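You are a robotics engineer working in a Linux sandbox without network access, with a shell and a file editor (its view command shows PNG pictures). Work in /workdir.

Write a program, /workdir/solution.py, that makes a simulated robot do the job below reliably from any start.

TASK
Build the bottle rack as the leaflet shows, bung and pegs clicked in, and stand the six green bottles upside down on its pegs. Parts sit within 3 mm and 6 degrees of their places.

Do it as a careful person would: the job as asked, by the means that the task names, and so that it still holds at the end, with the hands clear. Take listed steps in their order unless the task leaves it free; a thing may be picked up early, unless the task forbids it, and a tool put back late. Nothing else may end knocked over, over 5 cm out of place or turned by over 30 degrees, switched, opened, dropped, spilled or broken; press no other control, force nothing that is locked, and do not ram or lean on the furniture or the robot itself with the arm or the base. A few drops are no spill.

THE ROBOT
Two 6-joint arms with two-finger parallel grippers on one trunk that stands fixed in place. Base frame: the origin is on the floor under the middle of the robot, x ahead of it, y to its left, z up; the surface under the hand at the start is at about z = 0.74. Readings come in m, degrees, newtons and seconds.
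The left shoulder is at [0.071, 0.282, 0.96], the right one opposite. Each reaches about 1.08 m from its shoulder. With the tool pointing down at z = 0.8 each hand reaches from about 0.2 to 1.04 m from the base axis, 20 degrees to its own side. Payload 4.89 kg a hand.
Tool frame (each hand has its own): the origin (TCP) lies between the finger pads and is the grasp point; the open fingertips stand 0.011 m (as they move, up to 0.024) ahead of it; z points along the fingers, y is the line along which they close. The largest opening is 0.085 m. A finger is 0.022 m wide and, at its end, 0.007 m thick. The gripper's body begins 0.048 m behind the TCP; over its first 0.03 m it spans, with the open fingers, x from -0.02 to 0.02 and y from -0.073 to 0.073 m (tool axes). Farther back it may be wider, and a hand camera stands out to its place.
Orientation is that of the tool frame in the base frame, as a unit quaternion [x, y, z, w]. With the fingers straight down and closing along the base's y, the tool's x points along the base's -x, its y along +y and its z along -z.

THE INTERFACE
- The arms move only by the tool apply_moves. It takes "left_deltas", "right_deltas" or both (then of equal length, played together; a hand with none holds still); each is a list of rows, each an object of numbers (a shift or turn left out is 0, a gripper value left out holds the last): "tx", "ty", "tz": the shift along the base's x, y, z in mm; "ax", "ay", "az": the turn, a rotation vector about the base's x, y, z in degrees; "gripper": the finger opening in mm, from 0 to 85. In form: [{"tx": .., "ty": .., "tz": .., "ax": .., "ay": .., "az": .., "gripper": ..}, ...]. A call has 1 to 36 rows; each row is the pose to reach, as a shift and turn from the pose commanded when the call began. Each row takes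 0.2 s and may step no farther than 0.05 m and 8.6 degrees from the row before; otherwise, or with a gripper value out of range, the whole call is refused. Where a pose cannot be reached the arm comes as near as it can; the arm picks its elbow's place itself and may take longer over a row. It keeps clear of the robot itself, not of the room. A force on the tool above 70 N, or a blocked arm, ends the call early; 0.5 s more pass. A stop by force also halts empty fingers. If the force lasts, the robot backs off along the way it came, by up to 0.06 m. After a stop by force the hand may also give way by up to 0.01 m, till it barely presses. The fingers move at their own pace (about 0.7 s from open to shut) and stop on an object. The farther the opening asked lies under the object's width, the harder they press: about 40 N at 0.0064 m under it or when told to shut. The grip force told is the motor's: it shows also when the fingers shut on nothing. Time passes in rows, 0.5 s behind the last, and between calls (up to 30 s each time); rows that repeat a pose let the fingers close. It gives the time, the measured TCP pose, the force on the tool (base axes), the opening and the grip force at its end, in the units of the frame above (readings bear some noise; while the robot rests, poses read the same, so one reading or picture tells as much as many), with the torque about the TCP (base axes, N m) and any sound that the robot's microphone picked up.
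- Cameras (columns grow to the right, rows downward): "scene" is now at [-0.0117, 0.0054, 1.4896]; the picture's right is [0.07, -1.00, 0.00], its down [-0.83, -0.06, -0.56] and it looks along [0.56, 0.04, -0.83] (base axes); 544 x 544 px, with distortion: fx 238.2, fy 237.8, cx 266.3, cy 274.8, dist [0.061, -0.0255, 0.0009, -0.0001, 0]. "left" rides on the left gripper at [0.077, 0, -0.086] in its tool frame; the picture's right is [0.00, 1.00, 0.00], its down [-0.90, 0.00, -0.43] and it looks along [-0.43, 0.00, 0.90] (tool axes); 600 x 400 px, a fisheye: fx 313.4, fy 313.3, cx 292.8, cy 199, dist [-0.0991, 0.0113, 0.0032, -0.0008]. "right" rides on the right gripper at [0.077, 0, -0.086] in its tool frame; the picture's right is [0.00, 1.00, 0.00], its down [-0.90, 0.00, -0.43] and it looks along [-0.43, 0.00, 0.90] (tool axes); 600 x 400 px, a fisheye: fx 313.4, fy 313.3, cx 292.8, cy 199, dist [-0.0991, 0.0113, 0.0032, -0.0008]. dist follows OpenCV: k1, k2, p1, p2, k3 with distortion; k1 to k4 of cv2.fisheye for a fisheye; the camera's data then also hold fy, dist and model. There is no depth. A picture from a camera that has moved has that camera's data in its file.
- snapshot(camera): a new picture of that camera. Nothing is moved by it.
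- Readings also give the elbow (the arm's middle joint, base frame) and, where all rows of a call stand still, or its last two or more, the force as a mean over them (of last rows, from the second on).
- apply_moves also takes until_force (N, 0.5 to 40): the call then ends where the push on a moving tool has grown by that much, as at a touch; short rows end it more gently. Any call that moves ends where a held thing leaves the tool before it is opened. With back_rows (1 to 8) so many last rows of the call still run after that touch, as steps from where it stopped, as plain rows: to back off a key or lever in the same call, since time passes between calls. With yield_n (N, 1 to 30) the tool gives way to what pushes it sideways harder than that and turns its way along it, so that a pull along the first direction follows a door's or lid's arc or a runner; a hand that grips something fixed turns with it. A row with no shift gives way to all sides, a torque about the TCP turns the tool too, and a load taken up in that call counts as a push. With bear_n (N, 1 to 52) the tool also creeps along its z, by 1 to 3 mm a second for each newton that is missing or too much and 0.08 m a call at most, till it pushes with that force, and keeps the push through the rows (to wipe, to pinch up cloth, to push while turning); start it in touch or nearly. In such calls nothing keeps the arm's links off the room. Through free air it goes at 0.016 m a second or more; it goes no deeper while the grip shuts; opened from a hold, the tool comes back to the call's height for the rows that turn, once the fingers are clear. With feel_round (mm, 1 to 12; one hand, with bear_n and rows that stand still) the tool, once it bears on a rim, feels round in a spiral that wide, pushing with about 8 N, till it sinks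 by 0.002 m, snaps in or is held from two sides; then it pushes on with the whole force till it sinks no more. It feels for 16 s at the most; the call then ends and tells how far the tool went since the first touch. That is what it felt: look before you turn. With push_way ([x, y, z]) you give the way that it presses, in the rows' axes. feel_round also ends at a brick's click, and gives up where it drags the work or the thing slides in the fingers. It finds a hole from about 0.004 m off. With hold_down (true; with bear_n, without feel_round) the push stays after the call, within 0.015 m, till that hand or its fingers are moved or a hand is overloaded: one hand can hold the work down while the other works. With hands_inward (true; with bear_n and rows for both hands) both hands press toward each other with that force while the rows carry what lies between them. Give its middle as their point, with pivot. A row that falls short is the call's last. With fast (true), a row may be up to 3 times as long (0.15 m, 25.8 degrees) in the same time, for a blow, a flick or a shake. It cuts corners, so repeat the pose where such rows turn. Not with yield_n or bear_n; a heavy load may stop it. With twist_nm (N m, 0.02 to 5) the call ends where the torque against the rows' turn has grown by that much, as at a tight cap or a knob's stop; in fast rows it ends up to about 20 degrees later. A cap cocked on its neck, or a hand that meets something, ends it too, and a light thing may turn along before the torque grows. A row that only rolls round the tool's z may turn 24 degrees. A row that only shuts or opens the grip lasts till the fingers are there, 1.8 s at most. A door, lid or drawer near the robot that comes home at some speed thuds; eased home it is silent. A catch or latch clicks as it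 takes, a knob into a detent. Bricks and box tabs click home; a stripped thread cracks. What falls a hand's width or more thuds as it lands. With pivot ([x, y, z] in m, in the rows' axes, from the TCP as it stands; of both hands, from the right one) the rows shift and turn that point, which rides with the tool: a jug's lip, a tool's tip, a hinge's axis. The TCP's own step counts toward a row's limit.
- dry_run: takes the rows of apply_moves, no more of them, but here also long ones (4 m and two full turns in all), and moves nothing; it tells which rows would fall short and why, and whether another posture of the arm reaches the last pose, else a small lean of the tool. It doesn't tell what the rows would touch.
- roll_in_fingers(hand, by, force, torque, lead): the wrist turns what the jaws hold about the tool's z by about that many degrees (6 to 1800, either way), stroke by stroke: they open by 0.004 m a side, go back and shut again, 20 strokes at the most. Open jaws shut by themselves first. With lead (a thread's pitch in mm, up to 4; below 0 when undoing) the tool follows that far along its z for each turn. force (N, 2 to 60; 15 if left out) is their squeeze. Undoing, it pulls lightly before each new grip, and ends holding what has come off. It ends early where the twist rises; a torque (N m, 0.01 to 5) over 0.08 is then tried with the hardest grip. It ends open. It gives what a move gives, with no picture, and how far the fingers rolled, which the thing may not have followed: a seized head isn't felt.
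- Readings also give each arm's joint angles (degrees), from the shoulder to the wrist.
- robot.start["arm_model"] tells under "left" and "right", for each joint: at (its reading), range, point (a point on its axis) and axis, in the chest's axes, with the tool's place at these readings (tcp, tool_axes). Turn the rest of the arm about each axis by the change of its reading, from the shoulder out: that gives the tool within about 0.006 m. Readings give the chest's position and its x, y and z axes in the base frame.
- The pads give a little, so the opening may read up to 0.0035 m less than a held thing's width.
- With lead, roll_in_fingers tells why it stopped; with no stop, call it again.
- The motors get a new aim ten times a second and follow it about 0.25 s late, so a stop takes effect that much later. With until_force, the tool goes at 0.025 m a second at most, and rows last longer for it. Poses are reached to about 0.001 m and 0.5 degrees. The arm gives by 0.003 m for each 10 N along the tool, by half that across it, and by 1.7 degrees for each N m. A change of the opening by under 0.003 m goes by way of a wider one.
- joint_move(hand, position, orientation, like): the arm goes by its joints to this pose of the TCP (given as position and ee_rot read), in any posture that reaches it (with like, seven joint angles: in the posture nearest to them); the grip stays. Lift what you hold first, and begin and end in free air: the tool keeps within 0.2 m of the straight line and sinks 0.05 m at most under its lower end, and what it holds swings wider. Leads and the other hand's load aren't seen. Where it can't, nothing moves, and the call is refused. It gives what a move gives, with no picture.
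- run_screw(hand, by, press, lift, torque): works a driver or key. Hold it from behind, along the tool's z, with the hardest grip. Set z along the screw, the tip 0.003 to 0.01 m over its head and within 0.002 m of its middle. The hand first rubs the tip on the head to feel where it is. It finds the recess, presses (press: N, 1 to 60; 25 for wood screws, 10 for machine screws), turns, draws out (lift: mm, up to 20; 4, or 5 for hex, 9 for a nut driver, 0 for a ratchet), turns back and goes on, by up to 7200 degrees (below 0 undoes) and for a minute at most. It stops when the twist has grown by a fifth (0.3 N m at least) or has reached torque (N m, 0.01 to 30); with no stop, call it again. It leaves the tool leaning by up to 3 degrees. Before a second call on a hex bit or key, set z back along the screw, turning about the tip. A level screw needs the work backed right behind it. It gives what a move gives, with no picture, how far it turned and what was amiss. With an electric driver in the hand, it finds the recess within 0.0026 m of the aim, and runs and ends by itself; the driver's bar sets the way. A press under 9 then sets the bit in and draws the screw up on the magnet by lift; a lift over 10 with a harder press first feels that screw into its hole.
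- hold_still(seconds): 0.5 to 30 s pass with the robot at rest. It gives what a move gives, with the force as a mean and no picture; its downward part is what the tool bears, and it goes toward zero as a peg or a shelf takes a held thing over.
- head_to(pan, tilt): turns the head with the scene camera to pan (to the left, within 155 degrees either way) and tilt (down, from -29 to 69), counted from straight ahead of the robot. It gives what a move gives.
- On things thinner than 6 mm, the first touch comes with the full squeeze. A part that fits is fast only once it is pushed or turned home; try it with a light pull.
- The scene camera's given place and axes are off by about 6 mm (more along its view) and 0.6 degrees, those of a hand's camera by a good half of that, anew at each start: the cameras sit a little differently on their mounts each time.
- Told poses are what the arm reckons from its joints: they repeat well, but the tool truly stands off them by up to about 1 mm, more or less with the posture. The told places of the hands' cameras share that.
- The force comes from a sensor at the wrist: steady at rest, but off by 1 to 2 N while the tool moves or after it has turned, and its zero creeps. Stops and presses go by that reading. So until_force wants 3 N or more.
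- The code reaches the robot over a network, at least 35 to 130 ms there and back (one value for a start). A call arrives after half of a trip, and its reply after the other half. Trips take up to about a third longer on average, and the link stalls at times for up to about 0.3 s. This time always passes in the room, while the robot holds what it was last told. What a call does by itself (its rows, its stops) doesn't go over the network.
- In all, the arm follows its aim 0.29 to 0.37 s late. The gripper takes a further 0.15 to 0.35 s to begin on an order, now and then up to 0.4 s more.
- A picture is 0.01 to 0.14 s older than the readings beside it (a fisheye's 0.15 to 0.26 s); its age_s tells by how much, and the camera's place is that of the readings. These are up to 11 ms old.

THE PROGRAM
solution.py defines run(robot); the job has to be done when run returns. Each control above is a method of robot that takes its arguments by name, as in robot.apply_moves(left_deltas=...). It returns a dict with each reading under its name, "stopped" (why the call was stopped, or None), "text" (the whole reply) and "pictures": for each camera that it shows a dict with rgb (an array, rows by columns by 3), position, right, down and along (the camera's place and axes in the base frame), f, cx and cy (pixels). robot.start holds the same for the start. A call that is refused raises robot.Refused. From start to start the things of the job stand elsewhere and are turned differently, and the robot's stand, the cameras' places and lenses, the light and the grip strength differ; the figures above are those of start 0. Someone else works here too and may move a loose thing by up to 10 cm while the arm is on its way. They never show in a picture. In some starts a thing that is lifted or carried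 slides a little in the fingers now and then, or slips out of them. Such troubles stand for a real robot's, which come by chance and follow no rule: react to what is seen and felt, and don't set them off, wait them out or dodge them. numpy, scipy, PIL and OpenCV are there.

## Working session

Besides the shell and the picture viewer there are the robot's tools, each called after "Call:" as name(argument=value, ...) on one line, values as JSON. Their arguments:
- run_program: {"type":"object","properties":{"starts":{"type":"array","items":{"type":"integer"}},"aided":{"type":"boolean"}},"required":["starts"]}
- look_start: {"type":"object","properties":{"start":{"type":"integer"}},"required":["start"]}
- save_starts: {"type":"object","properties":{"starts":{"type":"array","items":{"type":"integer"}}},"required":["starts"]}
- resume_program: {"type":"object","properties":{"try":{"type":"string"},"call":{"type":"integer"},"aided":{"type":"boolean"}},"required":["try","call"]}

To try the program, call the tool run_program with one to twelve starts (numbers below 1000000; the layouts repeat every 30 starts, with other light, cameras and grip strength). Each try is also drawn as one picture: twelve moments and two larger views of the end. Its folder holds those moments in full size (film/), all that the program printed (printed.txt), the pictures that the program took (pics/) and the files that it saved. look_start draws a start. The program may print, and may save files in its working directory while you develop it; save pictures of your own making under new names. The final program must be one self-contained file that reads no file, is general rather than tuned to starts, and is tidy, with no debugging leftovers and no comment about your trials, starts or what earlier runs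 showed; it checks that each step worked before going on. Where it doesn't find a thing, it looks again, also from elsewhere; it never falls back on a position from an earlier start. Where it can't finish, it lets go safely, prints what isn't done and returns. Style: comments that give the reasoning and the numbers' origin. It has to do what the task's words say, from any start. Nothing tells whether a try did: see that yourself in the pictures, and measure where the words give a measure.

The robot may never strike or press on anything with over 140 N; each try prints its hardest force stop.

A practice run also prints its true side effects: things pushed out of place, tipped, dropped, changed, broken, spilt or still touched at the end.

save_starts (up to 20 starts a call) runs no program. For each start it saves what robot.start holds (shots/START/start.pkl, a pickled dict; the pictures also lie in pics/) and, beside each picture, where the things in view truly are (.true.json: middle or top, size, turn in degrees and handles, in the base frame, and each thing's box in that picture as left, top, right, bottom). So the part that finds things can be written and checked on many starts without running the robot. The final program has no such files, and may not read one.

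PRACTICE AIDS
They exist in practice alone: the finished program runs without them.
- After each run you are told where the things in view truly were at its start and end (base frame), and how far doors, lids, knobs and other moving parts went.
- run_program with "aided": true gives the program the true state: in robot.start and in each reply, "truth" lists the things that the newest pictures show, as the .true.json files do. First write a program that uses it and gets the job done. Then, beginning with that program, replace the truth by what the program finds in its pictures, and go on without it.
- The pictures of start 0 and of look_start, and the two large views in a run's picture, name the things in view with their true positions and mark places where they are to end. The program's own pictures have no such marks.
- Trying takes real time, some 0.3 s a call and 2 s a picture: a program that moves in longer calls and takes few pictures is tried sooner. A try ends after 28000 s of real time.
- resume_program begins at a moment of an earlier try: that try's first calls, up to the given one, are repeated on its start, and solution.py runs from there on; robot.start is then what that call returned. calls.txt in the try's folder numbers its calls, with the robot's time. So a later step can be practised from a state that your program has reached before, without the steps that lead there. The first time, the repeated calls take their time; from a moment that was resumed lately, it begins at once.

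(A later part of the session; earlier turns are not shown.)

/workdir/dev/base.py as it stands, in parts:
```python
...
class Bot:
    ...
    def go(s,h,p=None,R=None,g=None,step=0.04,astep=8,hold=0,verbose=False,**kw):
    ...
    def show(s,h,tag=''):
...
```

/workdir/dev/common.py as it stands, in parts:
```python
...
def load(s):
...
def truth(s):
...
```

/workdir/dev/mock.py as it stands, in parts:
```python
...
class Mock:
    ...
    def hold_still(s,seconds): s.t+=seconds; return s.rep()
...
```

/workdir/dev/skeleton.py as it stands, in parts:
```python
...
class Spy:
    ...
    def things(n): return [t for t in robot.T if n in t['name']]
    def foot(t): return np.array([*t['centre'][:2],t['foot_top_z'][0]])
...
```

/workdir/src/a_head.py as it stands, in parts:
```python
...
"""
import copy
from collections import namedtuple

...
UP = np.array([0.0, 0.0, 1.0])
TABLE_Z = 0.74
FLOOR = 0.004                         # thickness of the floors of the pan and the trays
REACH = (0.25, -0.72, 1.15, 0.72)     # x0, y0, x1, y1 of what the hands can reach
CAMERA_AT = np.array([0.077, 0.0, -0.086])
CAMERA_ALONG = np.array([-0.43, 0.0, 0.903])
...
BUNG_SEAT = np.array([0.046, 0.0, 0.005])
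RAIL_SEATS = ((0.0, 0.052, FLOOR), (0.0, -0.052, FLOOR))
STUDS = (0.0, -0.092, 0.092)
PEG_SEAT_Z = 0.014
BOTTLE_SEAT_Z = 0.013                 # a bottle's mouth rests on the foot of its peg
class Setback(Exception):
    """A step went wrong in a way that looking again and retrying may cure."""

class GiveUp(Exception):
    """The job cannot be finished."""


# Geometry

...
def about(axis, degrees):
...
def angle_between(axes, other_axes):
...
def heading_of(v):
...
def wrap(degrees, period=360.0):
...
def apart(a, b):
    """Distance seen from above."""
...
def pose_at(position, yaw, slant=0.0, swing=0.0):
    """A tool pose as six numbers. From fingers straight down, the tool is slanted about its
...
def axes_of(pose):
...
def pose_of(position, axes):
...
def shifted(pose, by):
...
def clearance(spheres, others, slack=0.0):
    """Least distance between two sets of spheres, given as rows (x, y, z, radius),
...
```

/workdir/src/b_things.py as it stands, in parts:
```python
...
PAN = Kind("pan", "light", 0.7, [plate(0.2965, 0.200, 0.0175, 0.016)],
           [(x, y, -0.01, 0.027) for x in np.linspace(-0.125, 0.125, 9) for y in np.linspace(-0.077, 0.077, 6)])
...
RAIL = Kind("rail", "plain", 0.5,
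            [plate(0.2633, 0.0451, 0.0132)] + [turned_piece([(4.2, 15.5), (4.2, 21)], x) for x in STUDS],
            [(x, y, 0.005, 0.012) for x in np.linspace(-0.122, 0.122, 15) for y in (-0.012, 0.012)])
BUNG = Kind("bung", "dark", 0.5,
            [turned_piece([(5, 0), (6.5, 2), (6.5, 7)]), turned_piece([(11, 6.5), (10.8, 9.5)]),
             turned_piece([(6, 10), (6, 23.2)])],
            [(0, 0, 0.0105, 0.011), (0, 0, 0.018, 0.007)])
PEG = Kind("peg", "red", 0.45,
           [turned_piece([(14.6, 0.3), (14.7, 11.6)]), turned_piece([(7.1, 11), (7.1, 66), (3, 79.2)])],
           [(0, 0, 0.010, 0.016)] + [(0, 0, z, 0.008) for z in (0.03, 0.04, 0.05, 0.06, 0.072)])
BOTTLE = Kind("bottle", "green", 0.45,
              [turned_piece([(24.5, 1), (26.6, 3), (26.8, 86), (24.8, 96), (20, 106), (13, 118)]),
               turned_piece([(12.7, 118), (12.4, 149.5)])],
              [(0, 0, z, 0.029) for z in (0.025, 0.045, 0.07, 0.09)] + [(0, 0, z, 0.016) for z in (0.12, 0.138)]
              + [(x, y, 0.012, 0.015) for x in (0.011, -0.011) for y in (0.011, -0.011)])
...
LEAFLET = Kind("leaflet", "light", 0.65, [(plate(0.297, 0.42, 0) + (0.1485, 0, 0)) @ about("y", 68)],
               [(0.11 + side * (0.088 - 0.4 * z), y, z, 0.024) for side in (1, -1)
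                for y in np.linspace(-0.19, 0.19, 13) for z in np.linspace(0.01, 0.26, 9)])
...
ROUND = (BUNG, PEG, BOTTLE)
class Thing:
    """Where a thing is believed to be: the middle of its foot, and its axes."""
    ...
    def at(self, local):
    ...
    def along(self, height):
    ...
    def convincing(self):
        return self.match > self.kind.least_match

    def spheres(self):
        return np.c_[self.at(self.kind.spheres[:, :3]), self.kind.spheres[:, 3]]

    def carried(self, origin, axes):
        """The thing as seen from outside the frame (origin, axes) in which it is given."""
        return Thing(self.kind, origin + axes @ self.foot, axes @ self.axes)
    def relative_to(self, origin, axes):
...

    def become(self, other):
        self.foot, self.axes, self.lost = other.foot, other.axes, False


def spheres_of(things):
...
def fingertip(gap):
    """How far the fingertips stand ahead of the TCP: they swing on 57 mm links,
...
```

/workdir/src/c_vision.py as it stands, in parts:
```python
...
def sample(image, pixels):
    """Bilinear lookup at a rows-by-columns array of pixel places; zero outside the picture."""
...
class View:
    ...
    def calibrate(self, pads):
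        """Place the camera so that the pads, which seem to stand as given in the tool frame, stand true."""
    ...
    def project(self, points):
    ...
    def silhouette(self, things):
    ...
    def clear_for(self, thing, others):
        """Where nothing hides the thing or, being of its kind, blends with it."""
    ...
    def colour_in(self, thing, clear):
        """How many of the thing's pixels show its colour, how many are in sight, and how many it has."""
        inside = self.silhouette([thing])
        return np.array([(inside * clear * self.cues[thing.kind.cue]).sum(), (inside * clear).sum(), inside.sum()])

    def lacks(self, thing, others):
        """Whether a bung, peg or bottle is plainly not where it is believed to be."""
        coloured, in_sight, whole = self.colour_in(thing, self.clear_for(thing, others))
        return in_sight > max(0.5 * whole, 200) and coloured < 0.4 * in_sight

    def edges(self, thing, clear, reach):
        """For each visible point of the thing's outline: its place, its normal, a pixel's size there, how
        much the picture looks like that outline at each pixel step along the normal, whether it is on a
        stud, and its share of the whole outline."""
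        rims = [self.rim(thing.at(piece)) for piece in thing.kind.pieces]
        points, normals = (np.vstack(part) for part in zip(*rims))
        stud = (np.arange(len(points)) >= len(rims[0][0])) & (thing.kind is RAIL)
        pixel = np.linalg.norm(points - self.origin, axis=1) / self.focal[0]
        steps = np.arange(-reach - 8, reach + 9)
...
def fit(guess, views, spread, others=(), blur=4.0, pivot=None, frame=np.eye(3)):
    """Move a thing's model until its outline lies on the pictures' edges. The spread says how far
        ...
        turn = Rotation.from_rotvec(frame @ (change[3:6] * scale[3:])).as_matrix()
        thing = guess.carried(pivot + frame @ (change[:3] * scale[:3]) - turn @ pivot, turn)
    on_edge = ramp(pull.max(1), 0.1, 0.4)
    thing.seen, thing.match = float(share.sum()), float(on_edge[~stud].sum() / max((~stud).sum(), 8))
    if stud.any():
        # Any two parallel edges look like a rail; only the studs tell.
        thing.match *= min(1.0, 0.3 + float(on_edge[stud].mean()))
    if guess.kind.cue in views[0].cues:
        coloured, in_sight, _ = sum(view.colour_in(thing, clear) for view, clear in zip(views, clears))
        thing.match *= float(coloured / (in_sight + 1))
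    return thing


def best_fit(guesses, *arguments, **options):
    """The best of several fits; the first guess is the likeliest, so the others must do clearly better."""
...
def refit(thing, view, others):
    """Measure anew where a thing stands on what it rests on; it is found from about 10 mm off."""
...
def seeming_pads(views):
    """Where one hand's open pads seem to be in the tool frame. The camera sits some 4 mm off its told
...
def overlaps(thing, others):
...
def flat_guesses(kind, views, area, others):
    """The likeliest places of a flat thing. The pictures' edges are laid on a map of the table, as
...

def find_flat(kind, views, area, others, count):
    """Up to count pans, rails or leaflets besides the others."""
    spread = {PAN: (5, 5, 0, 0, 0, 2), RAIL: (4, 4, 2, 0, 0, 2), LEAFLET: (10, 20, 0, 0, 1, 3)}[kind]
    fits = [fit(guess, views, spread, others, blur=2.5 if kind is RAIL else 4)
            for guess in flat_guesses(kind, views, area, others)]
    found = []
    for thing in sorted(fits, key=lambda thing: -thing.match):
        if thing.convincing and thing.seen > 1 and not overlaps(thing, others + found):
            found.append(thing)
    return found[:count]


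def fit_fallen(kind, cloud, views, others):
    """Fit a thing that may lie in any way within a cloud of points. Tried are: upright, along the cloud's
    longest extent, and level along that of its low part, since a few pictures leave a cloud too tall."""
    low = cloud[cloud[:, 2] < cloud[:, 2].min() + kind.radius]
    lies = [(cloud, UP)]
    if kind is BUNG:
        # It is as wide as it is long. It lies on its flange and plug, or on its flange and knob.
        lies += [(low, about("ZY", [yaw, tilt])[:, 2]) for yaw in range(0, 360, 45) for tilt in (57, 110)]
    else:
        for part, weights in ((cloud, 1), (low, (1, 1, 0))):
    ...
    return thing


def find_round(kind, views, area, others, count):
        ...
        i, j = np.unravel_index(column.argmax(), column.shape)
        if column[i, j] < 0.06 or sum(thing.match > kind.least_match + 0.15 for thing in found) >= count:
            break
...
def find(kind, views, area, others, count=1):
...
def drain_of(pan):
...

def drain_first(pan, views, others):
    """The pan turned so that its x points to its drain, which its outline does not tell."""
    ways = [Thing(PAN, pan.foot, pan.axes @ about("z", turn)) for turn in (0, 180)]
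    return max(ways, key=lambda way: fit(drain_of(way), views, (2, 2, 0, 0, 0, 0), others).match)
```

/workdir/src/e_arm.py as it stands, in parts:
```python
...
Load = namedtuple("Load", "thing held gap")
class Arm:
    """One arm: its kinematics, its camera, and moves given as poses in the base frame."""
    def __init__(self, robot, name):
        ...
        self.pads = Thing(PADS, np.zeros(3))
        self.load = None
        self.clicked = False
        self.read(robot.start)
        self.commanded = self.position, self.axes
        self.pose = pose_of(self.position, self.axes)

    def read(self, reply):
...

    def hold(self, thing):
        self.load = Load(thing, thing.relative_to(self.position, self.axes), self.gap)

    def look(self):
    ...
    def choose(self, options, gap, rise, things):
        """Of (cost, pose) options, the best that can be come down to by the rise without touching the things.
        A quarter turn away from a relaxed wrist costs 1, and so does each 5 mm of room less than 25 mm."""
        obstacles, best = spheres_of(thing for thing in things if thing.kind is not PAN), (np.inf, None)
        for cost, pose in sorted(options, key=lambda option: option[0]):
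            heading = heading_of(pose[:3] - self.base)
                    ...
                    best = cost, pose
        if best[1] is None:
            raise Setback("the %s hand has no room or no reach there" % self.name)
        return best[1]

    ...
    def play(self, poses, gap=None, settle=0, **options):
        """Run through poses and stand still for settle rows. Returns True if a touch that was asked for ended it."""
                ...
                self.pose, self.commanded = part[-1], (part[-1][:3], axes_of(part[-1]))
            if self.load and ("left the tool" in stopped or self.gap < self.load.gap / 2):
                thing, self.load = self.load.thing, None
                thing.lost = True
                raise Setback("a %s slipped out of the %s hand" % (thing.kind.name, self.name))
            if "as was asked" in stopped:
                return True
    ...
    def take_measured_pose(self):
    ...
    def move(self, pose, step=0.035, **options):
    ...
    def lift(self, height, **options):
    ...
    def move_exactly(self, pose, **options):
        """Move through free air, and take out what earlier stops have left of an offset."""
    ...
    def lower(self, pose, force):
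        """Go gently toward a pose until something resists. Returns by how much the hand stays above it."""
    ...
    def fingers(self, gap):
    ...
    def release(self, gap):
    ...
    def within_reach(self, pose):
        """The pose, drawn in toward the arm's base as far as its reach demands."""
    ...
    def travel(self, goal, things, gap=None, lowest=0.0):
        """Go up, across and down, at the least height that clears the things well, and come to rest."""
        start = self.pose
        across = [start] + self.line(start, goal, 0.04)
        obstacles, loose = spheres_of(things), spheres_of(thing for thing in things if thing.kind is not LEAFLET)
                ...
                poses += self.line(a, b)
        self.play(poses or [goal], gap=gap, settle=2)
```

View /workdir/view/v.png

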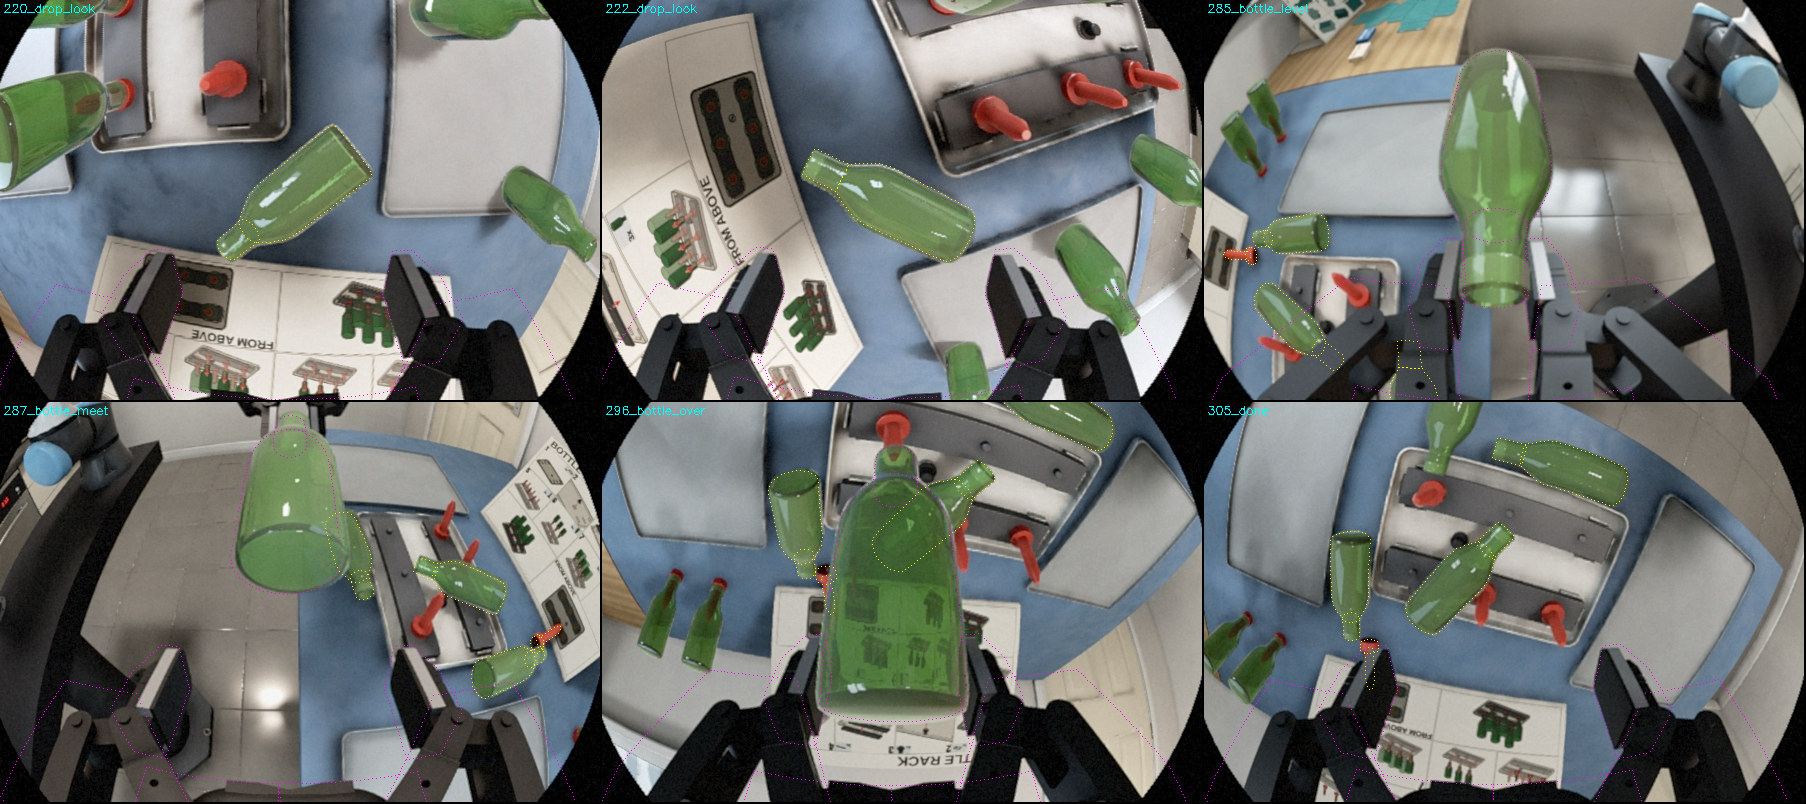

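```bash
cd /workdir && python - <<'EOF'
p='/workdir/src/c_vision.py'; s=open(p).read()
old=s[s.index("def find_flat"):s.index("def fit_fallen")]
new='''def fit_aslant(rail, views, others):
    """Fit a rail that may have come to lie on a rim or on another thing."""
    for rises, blur in (((0.004, 0.012, 0.020), 5), ((0,), 2.5)):
        guesses = [Thing(RAIL, rail.foot + UP * rise, rail.axes) for rise in rises]
        rail = best_fit(guesses, views, (6, 6, 6, 10, 4, 3), others, blur=blur, frame=rail.axes)
    return rail


def find_flat(kind, views, area, others, count):
    """Up to count pans, rails or leaflets besides the others."""
    spread = {PAN: (5, 5, 0, 0, 0, 2), RAIL: (4, 4, 2, 0, 0, 2), LEAFLET: (10, 20, 0, 0, 1, 3)}[kind]
    fits = [fit(guess, views, spread, others, blur=2.5 if kind is RAIL else 4)
            for guess in flat_guesses(kind, views, area, others)]
    found = []
    while len(found) < count:
        fits = sorted((thing for thing in fits if thing.seen > 1 and not overlaps(thing, others + found)),
                      key=lambda thing: -thing.match)
        best = fits[0] if fits else Thing(kind, np.zeros(3))
        if kind is RAIL and not best.certain:
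            aslant = [fit_aslant(thing, views, others) for thing in fits[:6]]
            best = max([best] + [thing for thing in aslant if not overlaps(thing, others + found)],
                       key=lambda thing: thing.match + 0.08 * (thing is best))
        if not best.convincing:
            break
        found.append(best)
    return found


'''
s=s.replace(old,new)
s=s.replace("sum(thing.match > kind.least_match + 0.15 for thing in found) >= count","sum(thing.certain for thing in found) >= count")
old=s[s.index("    def lacks("):s.index("    def edges(")]
new='''    def lacks(self, thing, others):
        """Whether a bung, peg or bottle is plainly not where it is believed to be."""
        clear = self.clear_for(thing, others)
        coloured, in_sight, _ = self.colour_in(thing, clear)
        return sample(clear, self.project(thing.spheres()[None, :, :3])).mean() > 0.5 and coloured < 0.35 * in_sight

'''
s=s.replace(old,new)
s=s.replace('''        """How many of the thing's pixels show its colour, how many are in sight, and how many it has."""
        inside = self.silhouette([thing])
        return np.array([(inside * clear * self.cues[thing.kind.cue]).sum(), (inside * clear).sum(), inside.sum()])
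''','''        """How many of the thing's pixels show its colour, and how many are in sight."""
        inside = self.silhouette([thing]) * clear
        return np.array([(inside * self.cues[thing.kind.cue]).sum(), inside.sum()])
''').replace("coloured, in_sight, _ =","coloured, in_sight =")
open(p,'w').write(s)

p='/workdir/src/b_things.py'; s=open(p).read()
s=s.replace('''        return self.match > self.kind.least_match

''','''        return self.match > self.kind.least_match

    @property
    def certain(self):
        return self.match > self.kind.least_match + 0.15

''')
s=s.replace('''    def become(self, other):''','''    def turned(self, turn, pivot):
        return self.carried(pivot - turn @ pivot, turn)

    def become(self, other):''')
open(p,'w').write(s)

p='/workdir/src/e_arm.py'; s=open(p).read()
s=s.replace('''        self.load = None
        self.clicked = False
''','''        self.load = None
        self.makeshift = False      # the load is held in a way that only serves to set it down
        self.clicked = False
''')
s=s.replace('''    def hold(self, thing):
        self.load = Load(thing, thing.relative_to(self.position, self.axes), self.gap)
''','''    def grip(self, thing, width):
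        """Shut the fingers on a thing. They centre it, and their pads give by up to 3.5 mm."""
        self.fingers(0)
        if not width - 0.004 < self.gap < width + 0.003:
            raise Setback("the %s hand missed a %s" % (self.name, thing.kind.name))
        self.load = Load(thing, thing.relative_to(self.position, self.axes), self.gap)
        self.load.held.foot[1] = 0

    def measure_load(self, view, others):
        """See how a load that hangs from the hand has slid or swung in the fingers."""
        thing, frame = self.load.thing, about("z", self.pose[3])
        guesses = [Thing(thing.kind, thing.foot - UP * slide, thing.axes).turned(
            frame @ about("y", swing) @ frame.T, self.position) for slide in (0, 0.006) for swing in (0, -5, 5)]
        spread = (1.5, 0.4, 4, 0.7, 2, 0.3) if thing.kind in (BOTTLE, RAIL) else (0.7, 0.3, 3, 0.3, 1, 0)
        seen = best_fit(guesses, [view], spread, others, blur=6, pivot=self.position, frame=frame)
        # The fingers vouch for it, so less of a match will do: its like may stand right behind it.
        if seen.match > thing.kind.least_match / 2:
            self.load = self.load._replace(held=seen.relative_to(self.position, self.axes))
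            thing.become(seen)

    def has_lost_load(self, reported=False):
        if not self.load or not (reported or self.gap < self.load.gap / 2):
            return False
        self.load.thing.lost, self.load = True, None
        return True

    def besides_load(self, things):
        return [thing for thing in things if not (self.load and thing is self.load.thing)]
''')
s=s.replace('''        """Of (cost, pose) options, the best that can be come down to by the rise without touching the things.
        A quarter turn away from a relaxed wrist costs 1, and so does each 5 mm of room less than 25 mm."""
        obstacles, best = spheres_of(thing for thing in things if thing.kind is not PAN), (np.inf, None)
''','''        """Of (cost, pose) options, the best that can be come down to by the rise without touching the things,
        or None. A quarter turn away from a relaxed wrist costs 1, and so does each 5 mm of room less than 25 mm."""
        obstacles = spheres_of(thing for thing in self.besides_load(things) if thing.kind is not PAN)
        best = np.inf, None
''')
s=s.replace('''        if best[1] is None:
            raise Setback("the %s hand has no room or no reach there" % self.name)
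''','')
s=s.replace('''            if self.load and ("left the tool" in stopped or self.gap < self.load.gap / 2):
                thing, self.load = self.load.thing, None
                thing.lost = True
                raise Setback("a %s slipped out of the %s hand" % (thing.kind.name, self.name))
''','''            if self.has_lost_load("left the tool" in stopped):
                raise Setback("the %s hand's load slipped out" % self.name)
''')
s=s.replace('''        start = self.pose
        across =''','''        start, things = self.pose, self.besides_load(things)
        across =''')
s=s.replace('''        self.play(poses or [goal], gap=gap, settle=2)
''','''        self.play(poses or [goal], gap=gap, settle=2)
        self.take_measured_pose()
''')
open(p,'w').write(s)
EOF
cat > src/f_bench.py <<'EOF'


# Keeping track of what is where

# What there is to find. Things with a colour of their own come first, as they hide parts of the others.
COUNTS = {BOTTLE: 6, PEG: 6, PAN: 1, LEAFLET: 1, RAIL: 2, BUNG: 1}
SAFE_Z = 1.11                         # the fingers pass 0.08 m over the leaflet, which is the tallest thing
# Places from which every part of the table is seen at least twice; each hand ends out of the other's way.
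SURVEY = {"left": ((0.72, 0.35), (0.47, 0.15), (0.42, 0.5)),
          "right": ((0.72, -0.2), (0.72, -0.45), (0.47, -0.1), (0.42, -0.5))}


class Seat:
    """A place in the rack, given on the thing in another seat, and the thing that is known to be in it."""

    def __init__(self, kind, base=None, offset=(0, 0, 0), axes=np.eye(3)):
        self.kind, self.base, self.local = kind, base, Thing(kind, offset, axes)
        self.thing = None

    def wanted(self):
        return self.local.carried(self.base.thing.foot, self.base.thing.axes)

    def holds(self, thing):
        """Whether a thing is in this seat. A rail between its ribs and a bottle round its peg have some
        1 mm of play and are off by 8 mm or more otherwise, which leaves room for the errors of measuring."""
        if thing is None or thing.kind is not self.kind or self.base.thing is None:
            return False
        ends = [(0.13, 0, 0), (-0.13, 0, 0)] if self.kind is RAIL else [UP * self.kind.height * 0.7]
        off = cdist(thing.at(ends), self.wanted().at(ends)).min(1).max()
        return off < (0.008 if self.kind is BOTTLE else 0.004) and abs(thing.tilt - self.local.tilt) < 9


class Bench:
    """What is believed to stand where, and the looking that keeps it true."""

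    def __init__(self, arms):
        self.arms, self.things, self.homes = arms, [], []
        self.doubted, self.surveys = set(), 0
        self.pan = Seat(PAN)
        rails = [Seat(RAIL, self.pan, offset) for offset in RAIL_SEATS]
        pegs = [[Seat(PEG, rail, (x, 0, PEG_SEAT_Z)) for x in STUDS] for rail in rails]
        bottles = [[Seat(BOTTLE, peg, UP * (BOTTLE_SEAT_Z + BOTTLE.height), about("x", 180)) for peg in row]
                   for row in pegs]
        self.steps = {"the bung": [Seat(BUNG, self.pan, BUNG_SEAT)],
                      "the first rail": rails[:1], "the second rail": rails[1:],
                      "the first row of pegs": pegs[0], "the second row of pegs": pegs[1],
                      "the first row of bottles": bottles[0], "the second row of bottles": bottles[1]}
        self.seats = [seat for step in self.steps.values() for seat in step]

    def besides(self, thing):
        return [other for other in self.things if other is not thing]

    def loose(self):
        fixed = [seat.thing for seat in self.seats] + [arm.load.thing for arm in self.arms if arm.load]
        return [thing for thing in self.things if thing not in fixed]

    def missing(self):
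        counts = {kind: count - sum(thing.kind is kind for thing in self.things) for kind, count in COUNTS.items()}
        return {kind: count for kind, count in counts.items() if count}

    def update(self, thing, measured):
        """Take a new measure of a thing; what is seated on it goes along."""
        thing.become(measured)
        for seat in self.seats:
            if seat.thing and seat.base.thing is thing:
                self.update(seat.thing, seat.wanted())

    def make_way_for(self, worker=None):
        """Take the other hands aside; one with a load stays over the table."""
        for arm in self.arms:
            x, y, slant = (self.pan.thing.foot[0], 0.4, arm.pose[4]) if arm.load else (0.42, 0.5, 0)
            aside = arm.within_reach(pose_at((x, arm.side * y, SAFE_Z), 0, slant))
            if arm is not worker and np.linalg.norm(arm.position - aside[:3]) > 0.01:
                arm.travel(aside, self.things)

    def survey(self):
        """Look over the whole table with both hands, from other places each time."""
        ahead, yaw = ((0, 0), (0.1, 40), (-0.06, -40))[self.surveys % 3]
        views = []
        for arm in self.arms:
            if self.surveys:
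                self.make_way_for(arm)
            own = []
            for x, y in SURVEY[arm.name]:
                arm.travel(arm.within_reach(pose_at((x + ahead, y, SAFE_Z), yaw)), self.things, 0.085, SAFE_Z)
                own.append(arm.look())
            if not arm.pads.convincing:
                arm.pads = max(arm.pads, seeming_pads(own), key=lambda pads: pads.convincing)
                for view in own:
                    view.calibrate(arm.pads)
            views += own
        self.surveys += 1
        self.review(views, REACH)
        self.homes += [copy.copy(thing) for thing in self.loose() if thing.tilt < 1
                       and thing.foot[2] < TABLE_Z + 2 * FLOOR]

    def inspect(self, point):
        """Look at a place from three sides with a free hand, and at the whole table if something stays missing."""
        arm = min(self.arms, key=lambda arm: (bool(arm.load), apart(arm.position, point)))
        point, views = np.r_[point[:2], TABLE_Z], []
        self.make_way_for(arm)
        for side in (-60, 0, 60):
            aims = [pose_at(point, heading_of(point - arm.base) + side * share, slant)
                    for share in (1, 0.6) for slant in (-10, 0, 10, 20, 30)]
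            # From 0.36 m the picture takes in the whole pan, at about 1 mm a pixel.
            options = [(abs(aim[4]) / 10 + abs(aim[3] - aims[0][3]) / 8 + 20 * distance,
                        shifted(aim, -axes_of(aim) @ (CAMERA_AT + CAMERA_ALONG * distance)))
                       for aim in aims for distance in (0.36, 0.42, 0.48)]
            pose = arm.choose(options, 0.085, 0, self.things)
            if pose is not None:
                arm.travel(pose, self.things, 0.085)
                views.append(arm.look())
        if len(views) > 1:
            self.review(views, np.r_[point[:2] - 0.3, point[:2] + 0.3])
        if self.missing() and not any(arm.load for arm in self.arms):
            self.survey()

    def review(self, views, area):
        """Bring the beliefs in line with pictures of an area: drop what is not there, find what is missing."""
        loose = self.loose()
        for thing in sorted(self.things, key=lambda thing: (thing.kind in ROUND, thing.kind is RAIL)):
            within = all(area[:2] < thing.foot[:2]) and all(thing.foot[:2] < area[2:])
            if within and thing.kind is not LEAFLET and (thing in loose or thing.kind is RAIL):
                seen = fit(thing, views, (3, 3, 0, 0, 0, 1), self.besides(thing), 2.5 if thing.kind is RAIL else 4)
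                if seen.seen > 1 and seen.certain and thing.tilt < 1:
                    self.update(thing, seen)
                elif seen.seen > 1.3 and thing in loose:
                    self.things.remove(thing)
        for kind, count in self.missing().items():
            drains = [drain_of(thing) for thing in self.things if thing.kind is PAN]
            for thing in find(kind, views, area, self.things + drains, count):
                self.things.append(self.take_pan(thing, views) if kind is PAN else thing)
        for seat in self.seats:
            if seat.thing is None and seat.kind in (RAIL, BOTTLE):
                seat.thing = next(filter(seat.holds, self.loose()), None)

    def take_pan(self, found, views):
        """Turn the pan's x toward its drain, which its outline does not tell. A pan that has been
        shifted keeps its way round, and its drain may be hidden by then."""
        ways = [Thing(PAN, found.foot, found.axes @ about("z", turn)) for turn in (0, 180)]
        if self.pan.thing:
            self.update(self.pan.thing, min(ways, key=lambda way: angle_between(way.axes, self.pan.thing.axes)))
        else:
            self.pan.thing = max(ways, key=lambda way: fit(drain_of(way), views, (2, 2, 0, 0, 0, 0), self.things).match)
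        return self.pan.thing

    def confirm(self, target, view):
        """Measure the target, if any, anew in a close picture, and see that the things round it are still there."""
        gone = [thing for thing in self.loose() if thing.kind in ROUND and thing is not target
                and apart(thing.foot, view.tool[0]) < 0.3 and view.lacks(thing, self.besides(thing))]
        if target:
            seen = refit(target, view, self.besides(target))
            if seen.seen > 0.25 and seen.convincing:
                self.update(target, seen)
            elif seen.seen > 0.25:
                gone.insert(0, target)
        # What is doubted a second time has just been upheld by three pictures, which outvote this one.
        gone = [thing for thing in gone if thing not in self.doubted]
        self.doubted.update(gone)
        if gone:
            raise Setback("a %s is not where it was seen" % gone[0].kind.name)
EOF
cat > src/g_job.py <<'EOF'


# Ways to take and to put things

Grip = namedtuple("Grip", "width opening rise poses")
LEANING = 20                          # a thing that tilts more has to be stood up first


def standing_grasps(thing, width, floor, lead, slants):
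    """Grasps from above, with the pads' lowest corner at floor over the thing's foot and its axis
    crossing the pads by lead ahead of the TCP. The first of the slants is preferred."""
    for cost, slant in enumerate(slants):
        sine, cosine = np.sin(np.radians(slant)), np.cos(np.radians(slant))
        point = thing.along(floor + (fingertip(width) - lead) * cosine + 0.011 * abs(sine))
        for yaw in range(0, 360, 180 if thing.kind is RAIL else 10):
            axes = thing.axes @ axes_of(pose_at(point, yaw, slant))
            yield 2 * cost, pose_of(point - lead * axes[:, 2], axes)


def steepest_slants(kind):
    """Between which slants a hand can stand a thing on the table; beyond them its camera or body comes too low."""
    most = {BUNG: 40, PEG: 50}.get(kind, 60)
    return -most - 10, most


def lying_grasps(thing, width, height):
    """Grasps across a fallen thing, at a height along its axis, that point toward its foot as
    far as can be. A thing as thin as a peg only reaches into the lowest corner of the pads."""
    point = thing.along(height)
    for yaw in (0, 180):
        for slant in range(-150, 151, 5):
            axes = thing.axes @ axes_of(pose_at(point, yaw, slant))
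            sine, cosine = axes[2, 0], -axes[2, 2]
            left_over = abs(slant - np.clip(slant, *steepest_slants(thing.kind)))
            # The palm needs 40 degrees to clear a bottle's shoulder, and a bottle must be stood quite upright.
            if cosine > 0.5 and (thing.kind is not BOTTLE or abs(slant) >= 40 and not left_over):
                inset = min(0.018, (point[2] - thing.lowest - 0.002) / (cosine + abs(sine)))
                inside = -np.sign(sine) * max(0.0, 0.011 - inset), 0, fingertip(width) - inset
                yield abs(slant) / 15 + left_over / 2, pose_of(point - axes @ inside, axes)


def grip_for(thing):
    """The width at which a thing is taken, the opening to come with, the rise from which the fingers
    clear it, and the (cost, pose) options."""
    if thing.tilt > LEANING and thing.kind in ROUND:
        width, opening, rise, height = {BUNG: (0.022, 0.04, 0.04, 0.0085),     # by its flange
                                        PEG: (0.015, 0.036, 0.05, 0.038),
                                        BOTTLE: (0.056, 0.074, 0.08, 0.07)}[thing.kind]
        return Grip(width, opening, rise, list(lying_grasps(thing, width, height)))
    # The slant takes the palm off the top of a peg or bottle, and gives the camera a view of its foot.
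    width, opening, rise, *how = {BUNG: (0.0125, 0.04, 0.04, 0.0125, 0.012, (0, 15, 25)),      # by its knob
                                  RAIL: (0.046, 0.054, 0.05, 0.007, 0.016, (0, 15, -15)),
                                  PEG: (0.015, 0.04, 0.065, 0.034, 0.0, (25, 15, 35)),
                                  BOTTLE: (0.026, 0.06, 0.05, 0.1265, 0.007, (30,))}[thing.kind]  # by its neck
    return Grip(width, opening, rise, list(standing_grasps(thing, width, *how)) if thing.tilt < 45 else [])


def placings(load, wanted, cost=0.0):
    """The (cost, pose) options that bring a load to where it is wanted, as it sits in the fingers now."""
    for turn in range(0, 360, 180 if wanted.kind is RAIL else 10):
        pose = pose_of(wanted.foot, wanted.axes @ about("z", turn) @ load.held.axes.T)
        pose[4] = np.clip(pose[4], *steepest_slants(wanted.kind))
        yield cost, shifted(pose, -axes_of(pose) @ load.held.foot)


# The job


class Job:
    """Works through the leaflet one move at a time. Each move is chosen from what the hands hold
    and the seats lack, so after a setback the work goes on from whatever state the pictures show."""

    def __init__(self, robot):
        self.robot = robot
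        self.arms = self.left, self.right = Arm(robot, "left"), Arm(robot, "right")
        self.bench = Bench(self.arms)
        self.focus = None             # the place of the latest work
        self.misfits = set()          # (thing, seat) pairs that went home without a click
        self.push = 15                # N; twice what a click takes

    def build(self):
        setbacks, troubled, most_done = 0, False, 0
        while True:
            empty = [[seat for seat in step if seat.thing is None] for step in self.bench.steps.values()]
            done = len(self.bench.seats) - sum(map(len, empty))
            if done > most_done:
                setbacks, most_done = 0, done
                self.bench.doubted.clear()
            try:
                if troubled:
                    self.recover()
                    troubled = False
                elif self.bench.missing() and self.bench.surveys < 2:
                    self.bench.survey()
                elif any(empty):
                    self.advance(next(filter(None, empty)))
                else:
                    return
            except (Setback, self.robot.Refused) as setback:
                print("Setback: %s." % setback)
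                setbacks, troubled = setbacks + 1, True
                if setbacks > 7:
                    return

    def recover(self):
        """Let what fell come to rest, free the empty hands, and see how things stand."""
        reply = self.robot.hold_still(seconds=3)
        for arm in self.arms:
            arm.read(reply)
            arm.take_measured_pose()
            arm.has_lost_load()
        for thing in [thing for thing in self.bench.things if thing.lost]:
            self.bench.things.remove(thing)
            self.focus = thing.middle
        for arm in self.arms:
            if not arm.load:
                if arm.gap < 0.08:
                    arm.release(arm.gap + 0.015)
                if abs(arm.pose[5]) > 45:
                    arm.move(shifted(arm.pose, (0, arm.side * 0.08, 0)))
        if self.focus is None:
            self.bench.survey()
        else:
            self.bench.inspect(self.focus)

    def advance(self, seats):
        """Make the next move toward filling one of these seats, the farthest first."""
        if PAN in self.bench.missing():
            raise Setback("the pan is not in sight")
        seats = sorted(seats, key=lambda seat: -apart(seat.wanted().foot, self.right.base))

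        def seats_for(thing):
            return [seat for seat in seats if seat.kind is thing.kind and (thing, seat) not in self.misfits]

        useless = [arm for arm in self.arms if arm.load and (arm.makeshift or not seats_for(arm.load.thing))]
        if useless:
            self.set_down(useless[0])
        elif self.right.load:
            seat = seats_for(self.right.load.thing)[0]
            {BUNG: self.click_in, RAIL: self.lay_rail, PEG: self.click_in, BOTTLE: self.stand_on_peg}[seat.kind](seat)
        elif self.left.load:
            self.hand_over()
        else:
            self.fetch(seats[0].kind, list(filter(seats_for, self.bench.loose())))

    def approach(self, arm, target, options, gap, rise):
        """Bring the hand by the rise over the best of the poses that options() gives, with room to open
        to the gap, and measure the target and the load from there. Returns that pose as corrected."""
        self.bench.make_way_for(arm)
        for _ in range(3):
            pose = arm.choose(options(), gap, rise, self.bench.besides(target))
            if pose is None:
                raise Setback("the %s hand has no room or no reach" % arm.name)
            self.focus = pose[:3]
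            arm.travel(shifted(pose, UP * rise), self.bench.things, None if arm.load else gap)
            view = arm.look()
            if arm.load:
                arm.measure_load(view, self.bench.besides(arm.load.thing))
            self.bench.confirm(target, view)
            corrected = min((option for _, option in options() if apart(option, pose) < 0.03), default=pose,
                            key=lambda option: angle_between(axes_of(option), axes_of(pose)))
            corrected[3] = pose[3] + wrap(corrected[3] - pose[3])
            if apart(corrected, pose) < 0.006:
                return corrected
        raise Setback("the measures under the %s hand do not settle" % arm.name)

    def fetch(self, kind, things):
        """Pick up one of the things, fallen ones first since they may lie in the way, then the nearest.
        What the hand that needs it cannot reach, the other one takes, to bring it within reach."""
        user, helper = self.arms if kind is BOTTLE else self.arms[::-1]
        for thing in sorted(things, key=lambda thing: (thing.tilt < 1, apart(thing.foot, self.bench.pan.thing.foot))):
            grip = grip_for(thing)
            for arm in (user, helper):
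                if arm.choose(grip.poses, grip.opening, grip.rise, self.bench.besides(thing)) is not None:
                    pose = self.approach(arm, thing, lambda: grip_for(thing).poses, grip.opening, grip.rise)
                    if arm.lower(pose, 8) > 0.005:
                        raise Setback("something is in the way of the %s hand" % arm.name)
                    arm.makeshift = arm is helper or (thing.tilt > LEANING and kind in ROUND)
                    arm.grip(thing, grip.width)
                    arm.lift(grip.rise)
                    return
        if self.misfits and not things:
            self.misfits.clear()
            self.push = min(self.push + 5, 30)
        raise Setback("no %s that fits is within sight and reach" % kind.name)

    def set_down(self, arm):
        """Stand the load on a free place where one of its kind has stood."""
        thing = arm.load.thing
        others = spheres_of(self.bench.besides(thing))
        homes = [home for home in self.bench.homes
                 if home.kind is thing.kind and clearance(home.spheres(), others) > 0.005]
        if thing.kind is BOTTLE and thing.tilt > 150:
            homes = [Thing(BOTTLE, home.along(BOTTLE.height), about("x", 180)) for home in homes]
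        start = arm.position

        def options():
            return [option for home in homes for option in placings(arm.load, home, 5 * apart(home.foot, start))]

        opening = arm.load.gap + 0.018
        pose = self.approach(arm, None, options, opening, 0.04)
        if arm.lower(shifted(pose, -UP * 0.003), 4) > 0.02:
            raise Setback("something is in the way of a %s" % thing.kind.name)
        arm.release(opening)
        support = min(homes, key=lambda home: apart(home.foot, thing.foot))
        thing.become(Thing(thing.kind, np.r_[thing.foot[:2], support.foot[2]], support.axes))
        arm.lift(0.06)

    def click_in(self, seat):
        """Press the bung or a peg home. Pegs look alike but do not each catch on every stud, so one that goes
        down in silence is drawn off again. One that stays high has missed: the chamfers take in 2 mm."""
        arm, thing = self.right, self.right.load.thing
        for nudge in ((0, 0), (0.002, 0), (-0.002, 0), (0, 0.002), (0, -0.002)):
            pose = self.approach(arm, seat.base.thing, lambda: placings(arm.load, seat.wanted()), 0.035, 0.05)
            arm.clicked = False
            arm.move_exactly(shifted(pose, about("z", pose[3]) @ (*nudge, 0.013)))      # studs are 9 mm high
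            arm.play([arm.pose], settle=12, bear_n=self.push, push_way=[0, 0, -1])
            if arm.clicked:
                self.let_go_in(seat, 0.035)
                return
            home = arm.position[2] - pose[2] < 0.004
            arm.lift(0.03)
            if home:
                self.misfits.add((thing, seat))
                return
        arm.makeshift = True
        raise Setback("a %s does not go into its seat" % thing.kind.name)

    def let_go_in(self, seat, opening):
        seat.thing = self.right.load.thing
        self.right.release(opening)
        seat.thing.become(seat.wanted())
        self.right.lift(0.05, settle=1)

    def lay_rail(self, seat):
        """Lower a rail between its ribs, whose chamfers take in 3 mm. It counts as seated once pictures show it so."""
        arm, rail = self.right, self.right.load.thing
        pose = self.approach(arm, seat.base.thing, lambda: placings(arm.load, seat.wanted()), 0.056, 0.04)
        arm.move_exactly(shifted(pose, UP * 0.017))
        if arm.lower(shifted(pose, -UP * 0.003), 8) > 0.012:
            raise Setback("something is in the way of a rail")
        arm.release(0.056)
        rail.become(seat.wanted())
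        arm.lift(0.04)
        self.bench.inspect(self.bench.pan.thing.foot)
        if seat.thing is None:
            raise Setback("a rail has not gone down between its ribs")

    def hand_over(self):
        """Pass a bottle from the left hand to the right, level and above the tops of those on the rack. Both
        hands close vertically, since the bottle's weight would turn it between pads that closed sideways."""
        left, right, bottle = self.left, self.right, self.left.load.thing
        x = np.clip(self.bench.pan.thing.foot[0], 0.5, 0.68)
        self.focus = np.array([x, -0.07])
        right.travel(pose_at((x, -0.37, 1.06), 0, 30), self.bench.things, 0.085)
        left.travel(pose_at((x, 0, 1.12), 110, 30), self.bench.things)
        left.move(pose_at((x, 0, 1.02), 180, 30, 90))
        right.move(pose_at(bottle.along(-0.068), 0, 30, 90), settle=2)
        seen = fit(bottle, [right.look()], (2, 5, 1, 1, 0, 4), blur=8, pivot=left.position)
        if not seen.convincing:
            raise Setback("the bottle in the left hand is not where it should be")
        bottle.become(seen)
        right.move_exactly(pose_at(bottle.along(0.012), 0, 30, 90))
        right.makeshift = False
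        right.grip(bottle, 0.056)
        left.release(0.06)
        left.move(shifted(left.pose, (0, 0.08, 0)))
        self.bench.make_way_for(right)
        right.move(pose_at((x, -0.17, 1.11), 0, 30))

    def stand_on_peg(self, seat):
        """Lower a bottle over its peg until its mouth is felt to land, and see that it stays when let go."""
        arm, bottle = self.right, self.right.load.thing
        pose = self.approach(arm, seat.base.thing, lambda: placings(arm.load, seat.wanted()), 0.068, 0.09)
        arm.move_exactly(shifted(pose, UP * 0.076))      # the peg reaches 67 mm into the bottle
        arm.lower(shifted(pose, -UP * 0.012), 6)
        if not -0.010 < arm.position[2] - pose[2] < 0.012:
            arm.move(shifted(pose, UP * 0.09), 0.01)
            raise Setback("a bottle has not landed on the foot of its peg")
        self.let_go_in(seat, 0.068)
        if arm.look().lacks(bottle, self.bench.besides(bottle)):
            seat.thing, bottle.lost = None, True
            raise Setback("a bottle has not stayed on its peg")

    def finish(self):
        """Put down what the hands hold, take them clear, and tell how far the job got."""
        for arm in self.arms:
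            for way in (self.set_down, self.set_down, self.set_down_below):
                with contextlib.suppress(Setback, self.robot.Refused):
                    if arm.load:
                        way(arm)
        with contextlib.suppress(Setback, self.robot.Refused):
            self.bench.make_way_for()
        undone = [name for name, seats in self.bench.steps.items() if not all(seat.thing for seat in seats)]
        print("Not done: %s." % ", ".join(undone) if undone else "The rack is built and holds the six bottles.")

    @staticmethod
    def set_down_below(arm):
        arm.lower(shifted(arm.pose, UP * (TABLE_Z - arm.load.thing.lowest)), 4)
        arm.release(arm.load.gap + 0.018)


def run(robot):
    job = Job(robot)
    job.build()
    job.finish()
EOF
python - <<'EOF'
p='/workdir/src/a_head.py'; s=open(p).read()
s=s.replace("import copy\n","import contextlib\nimport copy\n").replace('''class GiveUp(Exception):
    """The job cannot be finished."""


''','')
open(p,'w').write(s)
p='/workdir/src/c_vision.py'; s=open(p).read()
s=s[:s.index("\n\ndef drain_first")]
open(p,'w').write(s)
EOF
cat src/*.py > /tmp/sol.py && python -c "import sys; sys.path.insert(0,'/tmp'); import sol" && wc -l /tmp/sol.py; sed -n 1,200p dev/base.py | grep -n "def ik" -A32; python -c "
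import sys; sys.path.insert(0,'dev'); import common
s=common.load(0); print({k:(v if k not in('pictures','arm_model','text') else '..') for k,v in s.items()}); print({k:v for k,v in s['pictures']['left'].items() if k!='rgb'}); print(common.truth(0))"
```

```text
1318 /tmp/sol.py
73:def ik(h,p,R):
74-    s=SIDE[h]; z=R[:,2]; w=np.array(p)-0.242*z-[0.06,s*0.42,0.96]
75-    rho=np.hypot(w[0],w[1])
76-    hd=np.arctan2(w[1],w[0])+s*np.arcsin(min(1,0.134/rho))
77-    f=np.array([np.cos(hd),np.sin(hd),0]); n=-s*np.array([-f[1],f[0],0])
78-    pitch=np.arctan2(-z@f,-z[2]); q6=np.arccos(np.clip(z@n,-1,1))
79-    a=np.cos(pitch)*f-[0,0,np.sin(pitch)]
80-    q7=-s*np.arctan2(np.cross(-a,R[:,0])@z,-a@R[:,0])
81-    r=w@f-0.1*np.cos(pitch); zz=w[2]+0.1*np.sin(pitch)
82-    return np.degrees([hd,pitch,q6,q7]),np.hypot(r,zz)
83-def wristR(h,q):
84-    s=SIDE[h]
85-    return Rz(q[0])@Ry(q[1])@Rx(s*(q[2]-90))@DOWN@Rz(-s*q[3])
86-def travel(b,h,p,R,g=None):
87-    p0,R0=b.cmd[h]; p=np.array(p,float)
88-    q0,_=ik(h,p0,R0); q1,L=ik(h,p,R)
89-    n=int(max(1,np.ceil(np.linalg.norm(p-p0)/0.04),np.ceil(np.abs(q1-q0).sum()/8)))
90-    P=[(p0+(p-p0)*k/n,wristR(h,q0+(q1-q0)*k/n)) for k in range(1,n+1)]
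91-    for i in range(0,n,36):
92-        p0,R0=b.cmd[h]
93-        rows=[dict(zip(('tx','ty','tz','ax','ay','az'),map(float,np.r_[(a-p0)*1000,Rot.from_matrix(B@R0.T).as_rotvec(degrees=True)]))) for a,B in P[i:i+36]]
94-        if g is not None: rows[0]['gripper']=g
95-        b.last=b.r.apply_moves(**{h+'_deltas':rows}); b.cmd[h]=P[i:i+36][-1]
96-        if b.last['stopped'] or any('reach' in k for k in b.last): print('TRAVEL',extra(b.last)); b.sync(h); return
97-def extra(r):
98-    return [l for l in r['text'].split('\n') if not l.startswith(('left_','right_','chest','head','time_s')) and 'joints allow' not in l]
99-def T(yaw,tilt=0): return Rz(yaw)@Ry(-tilt)@DOWN
100-def helpers(b):
101-    def sh(h,t):
102-        l=b.last; print(t,l['time_s'],l[h+'_position'],'F',l[h+'_wrist_force'],l[h+'_ft_torque'],'g',l[h+'_finger_gap'],l[h+'_grip_force'],[e[:260] for e in extra(l) if 'as was asked' not in e])
103-    def tr(name,near):
104-        t=min((t for t in b.last['truth'] if name in t['name']),key=lambda t:np.linalg.norm(np.array(t['centre'])[:2]-near[:2])); print('   truth',name,t['centre'],t['yaw'],t['tilt'],t['foot_top_z']); return t
105-    return sh,tr
{'stopped': None, 'text': '..', 'time_s': 0.0, 'left_position': [0.6953, 0.3381, 0.9881], 'left_ee_rot': [0.0, 1.0, 0.0, 0.0], 'left_wrist_force': [0.0, 0.0, 0.0], 'left_ft_torque': [0.0, 0.0, 0.0], 'left_finger_gap': 0.0853, 'left_grip_force': 0.2, 'left_joint angles': [-4.7, 21.4, 0.0, 87.3, 108.7, 90.0, -4.7], 'left_elbow': [0.2149, 0.4259, 1.3559], 'right_position': [0.5625, -0.3088, 1.0606], 'right_ee_rot': [0.001, 1.0, 0.001, 0.002], 'right_wrist_force': [0.0, 0.0, 0.0], 'right_ft_torque': [0.0, 0.0, 0.0], 'right_finger_gap': 0.0853, 'right_grip_force': 0.1, 'right_joint angles': [-2.7, 1.7, 0.0, 100.5, 102.4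, 89.9, -2.6], 'right_elbow': [0.0728, -0.4139, 1.385], 'chest position': [-0.0001, -0.0, 0.9597], 'chest axes': [[1.0, 0.0004, 0.0], [-0.0004, 1.0, 0.0], [0.0, 0.0, 1.0]], 'head pan, tilt': [4.2, 55.9], 'pictures': '..', 'arm_model': '..'}
{'position': array([0.6187, 0.3379, 1.0745]), 'right': array([-5.e-04,  1.e+00, -6.e-04]), 'down': array([9.029e-01, 7.000e-04, 4.298e-01]), 'along': array([ 4.298e-01, -3.000e-04, -9.029e-01]), 'f': 313.4, 'cx': 292.8, 'cy': 199.0, 'fy': 313.3, 'dist': array([-0.0991,  0.0113,  0.0032, -0.0008]), 'model': 'fisheye', 'age_s': 0.189}
[{'name': 'drip pan', 'centre': [0.735, 0.105, 0.749], 'size': [0.296, 0.2, 0.018], 'yaw': -87.0, 'tilt': 0, 'foot_top_z': [0.74, 0.758], 'box': [220, 209, 293, 245]}, {'name': 'peg rail', 'centre': [0.735, -0.148, 0.755], 'size': [0.264, 0.046, 0.023], 'yaw': 0.0, 'tilt': 0, 'foot_top_z': [0.744, 0.767], 'box': [309, 206, 324, 253]}, {'name': 'peg rail', 'centre': [0.735, -0.224, 0.755], 'size': [0.264, 0.046, 0.023], 'yaw': 0.0, 'tilt': 0, 'foot_top_z': [0.744, 0.767], 'box': [326, 207, 343, 255]}, {'name': 'stubby beer bottle', 'centre': [0.627, 0.515, 0.819], 'size': [0.056, 0.056, 0.15], 'yaw': -136.0, 'tilt': 0, 'foot_top_z': [0.744, 0.894], 'box': [137, 210, 164, 245]}, {'name': 'stubby beer bottle', 'centre': [0.69, 0.388, 0.819], 'size': [0.056, 0.056, 0.15], 'yaw': 70.0, 'tilt': 0, 'foot_top_z': [0.744, 0.894], 'box': [177, 200, 198, 235]}, {'name': 'stubby beer bottle', 'centre': [0.729, 0.473, 0.819], 'size': [0.056, 0.056, 0.15], 'yaw': 88.0, 'tilt': 0, 'foot_top_z': [0.744, 0.894], 'box': [158, 193, 180, 225]}, {'name': 'stubby beer bottle', 'centre': [0.564, 0.149, 0.815], 'size': [0.056, 0.056, 0.15], 'yaw': 95.0, 'tilt': 0, 'foot_top_z': [0.74, 0.89], 'box': [233, 228, 250, 263]}, {'name':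 'stubby beer bottle', 'centre': [0.609, 0.412, 0.819], 'size': [0.056, 0.056, 0.15], 'yaw': -87.0, 'tilt': 0, 'foot_top_z': [0.744, 0.894], 'box': [164, 215, 188, 249]}, {'name': 'stubby beer bottle', 'centre': [0.818, 0.357, 0.819], 'size': [0.056, 0.056, 0.15], 'yaw': 39.0, 'tilt': 0, 'foot_top_z': [0.744, 0.894], 'box': [194, 180, 211, 215]}, {'name': 'drain bung', 'centre': [0.657, -0.31, 0.756], 'size': [0.022, 0.022, 0.024], 'yaw': 167.0, 'tilt': 0, 'foot_top_z': [0.744, 0.768], 'box': [355, 240, 360, 246]}, {'name': 'bottle peg', 'centre': [1.011, -0.22, 0.78], 'size': [0.03, 0.03, 0.08], 'yaw': 38.0, 'tilt': 0, 'foot_top_z': [0.74, 0.82], 'box': [325, 175, 333, 192]}, {'name': 'bottle peg', 'centre': [0.707, -0.418, 0.78], 'size': [0.03, 0.03, 0.08], 'yaw': 144.0, 'tilt': 0, 'foot_top_z': [0.74, 0.82], 'box': [377, 223, 390, 240]}, {'name': 'bottle peg', 'centre': [0.75, -0.278, 0.784], 'size': [0.03, 0.03, 0.08], 'yaw': -164.0, 'tilt': 0, 'foot_top_z': [0.744, 0.824], 'box': [342, 213, 352, 231]}, {'name': 'bottle peg', 'centre': [0.812, -0.302, 0.784], 'size': [0.03, 0.03, 0.08], 'yaw': 178.0, 'tilt': 0, 'foot_top_z': [0.744, 0.824], 'box': [347, 203, 357, 221]}, {'name': 'bottle peg', 'centre': [0.903, -0.03, 0.78], 'size': [0.03, 0.03, 0.08], 'yaw': 91.0, 'tilt': 0, 'foot_top_z': [0.74, 0.82], 'box': [286, 188, 293, 205]}, {'name': 'bottle peg', 'centre': [1.007, -0.316, 0.78], 'size': [0.03, 0.03, 0.08], 'yaw': -93.0, 'tilt': 0, 'foot_top_z': [0.74, 0.82], 'box': [345, 176, 354, 193]}]
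```

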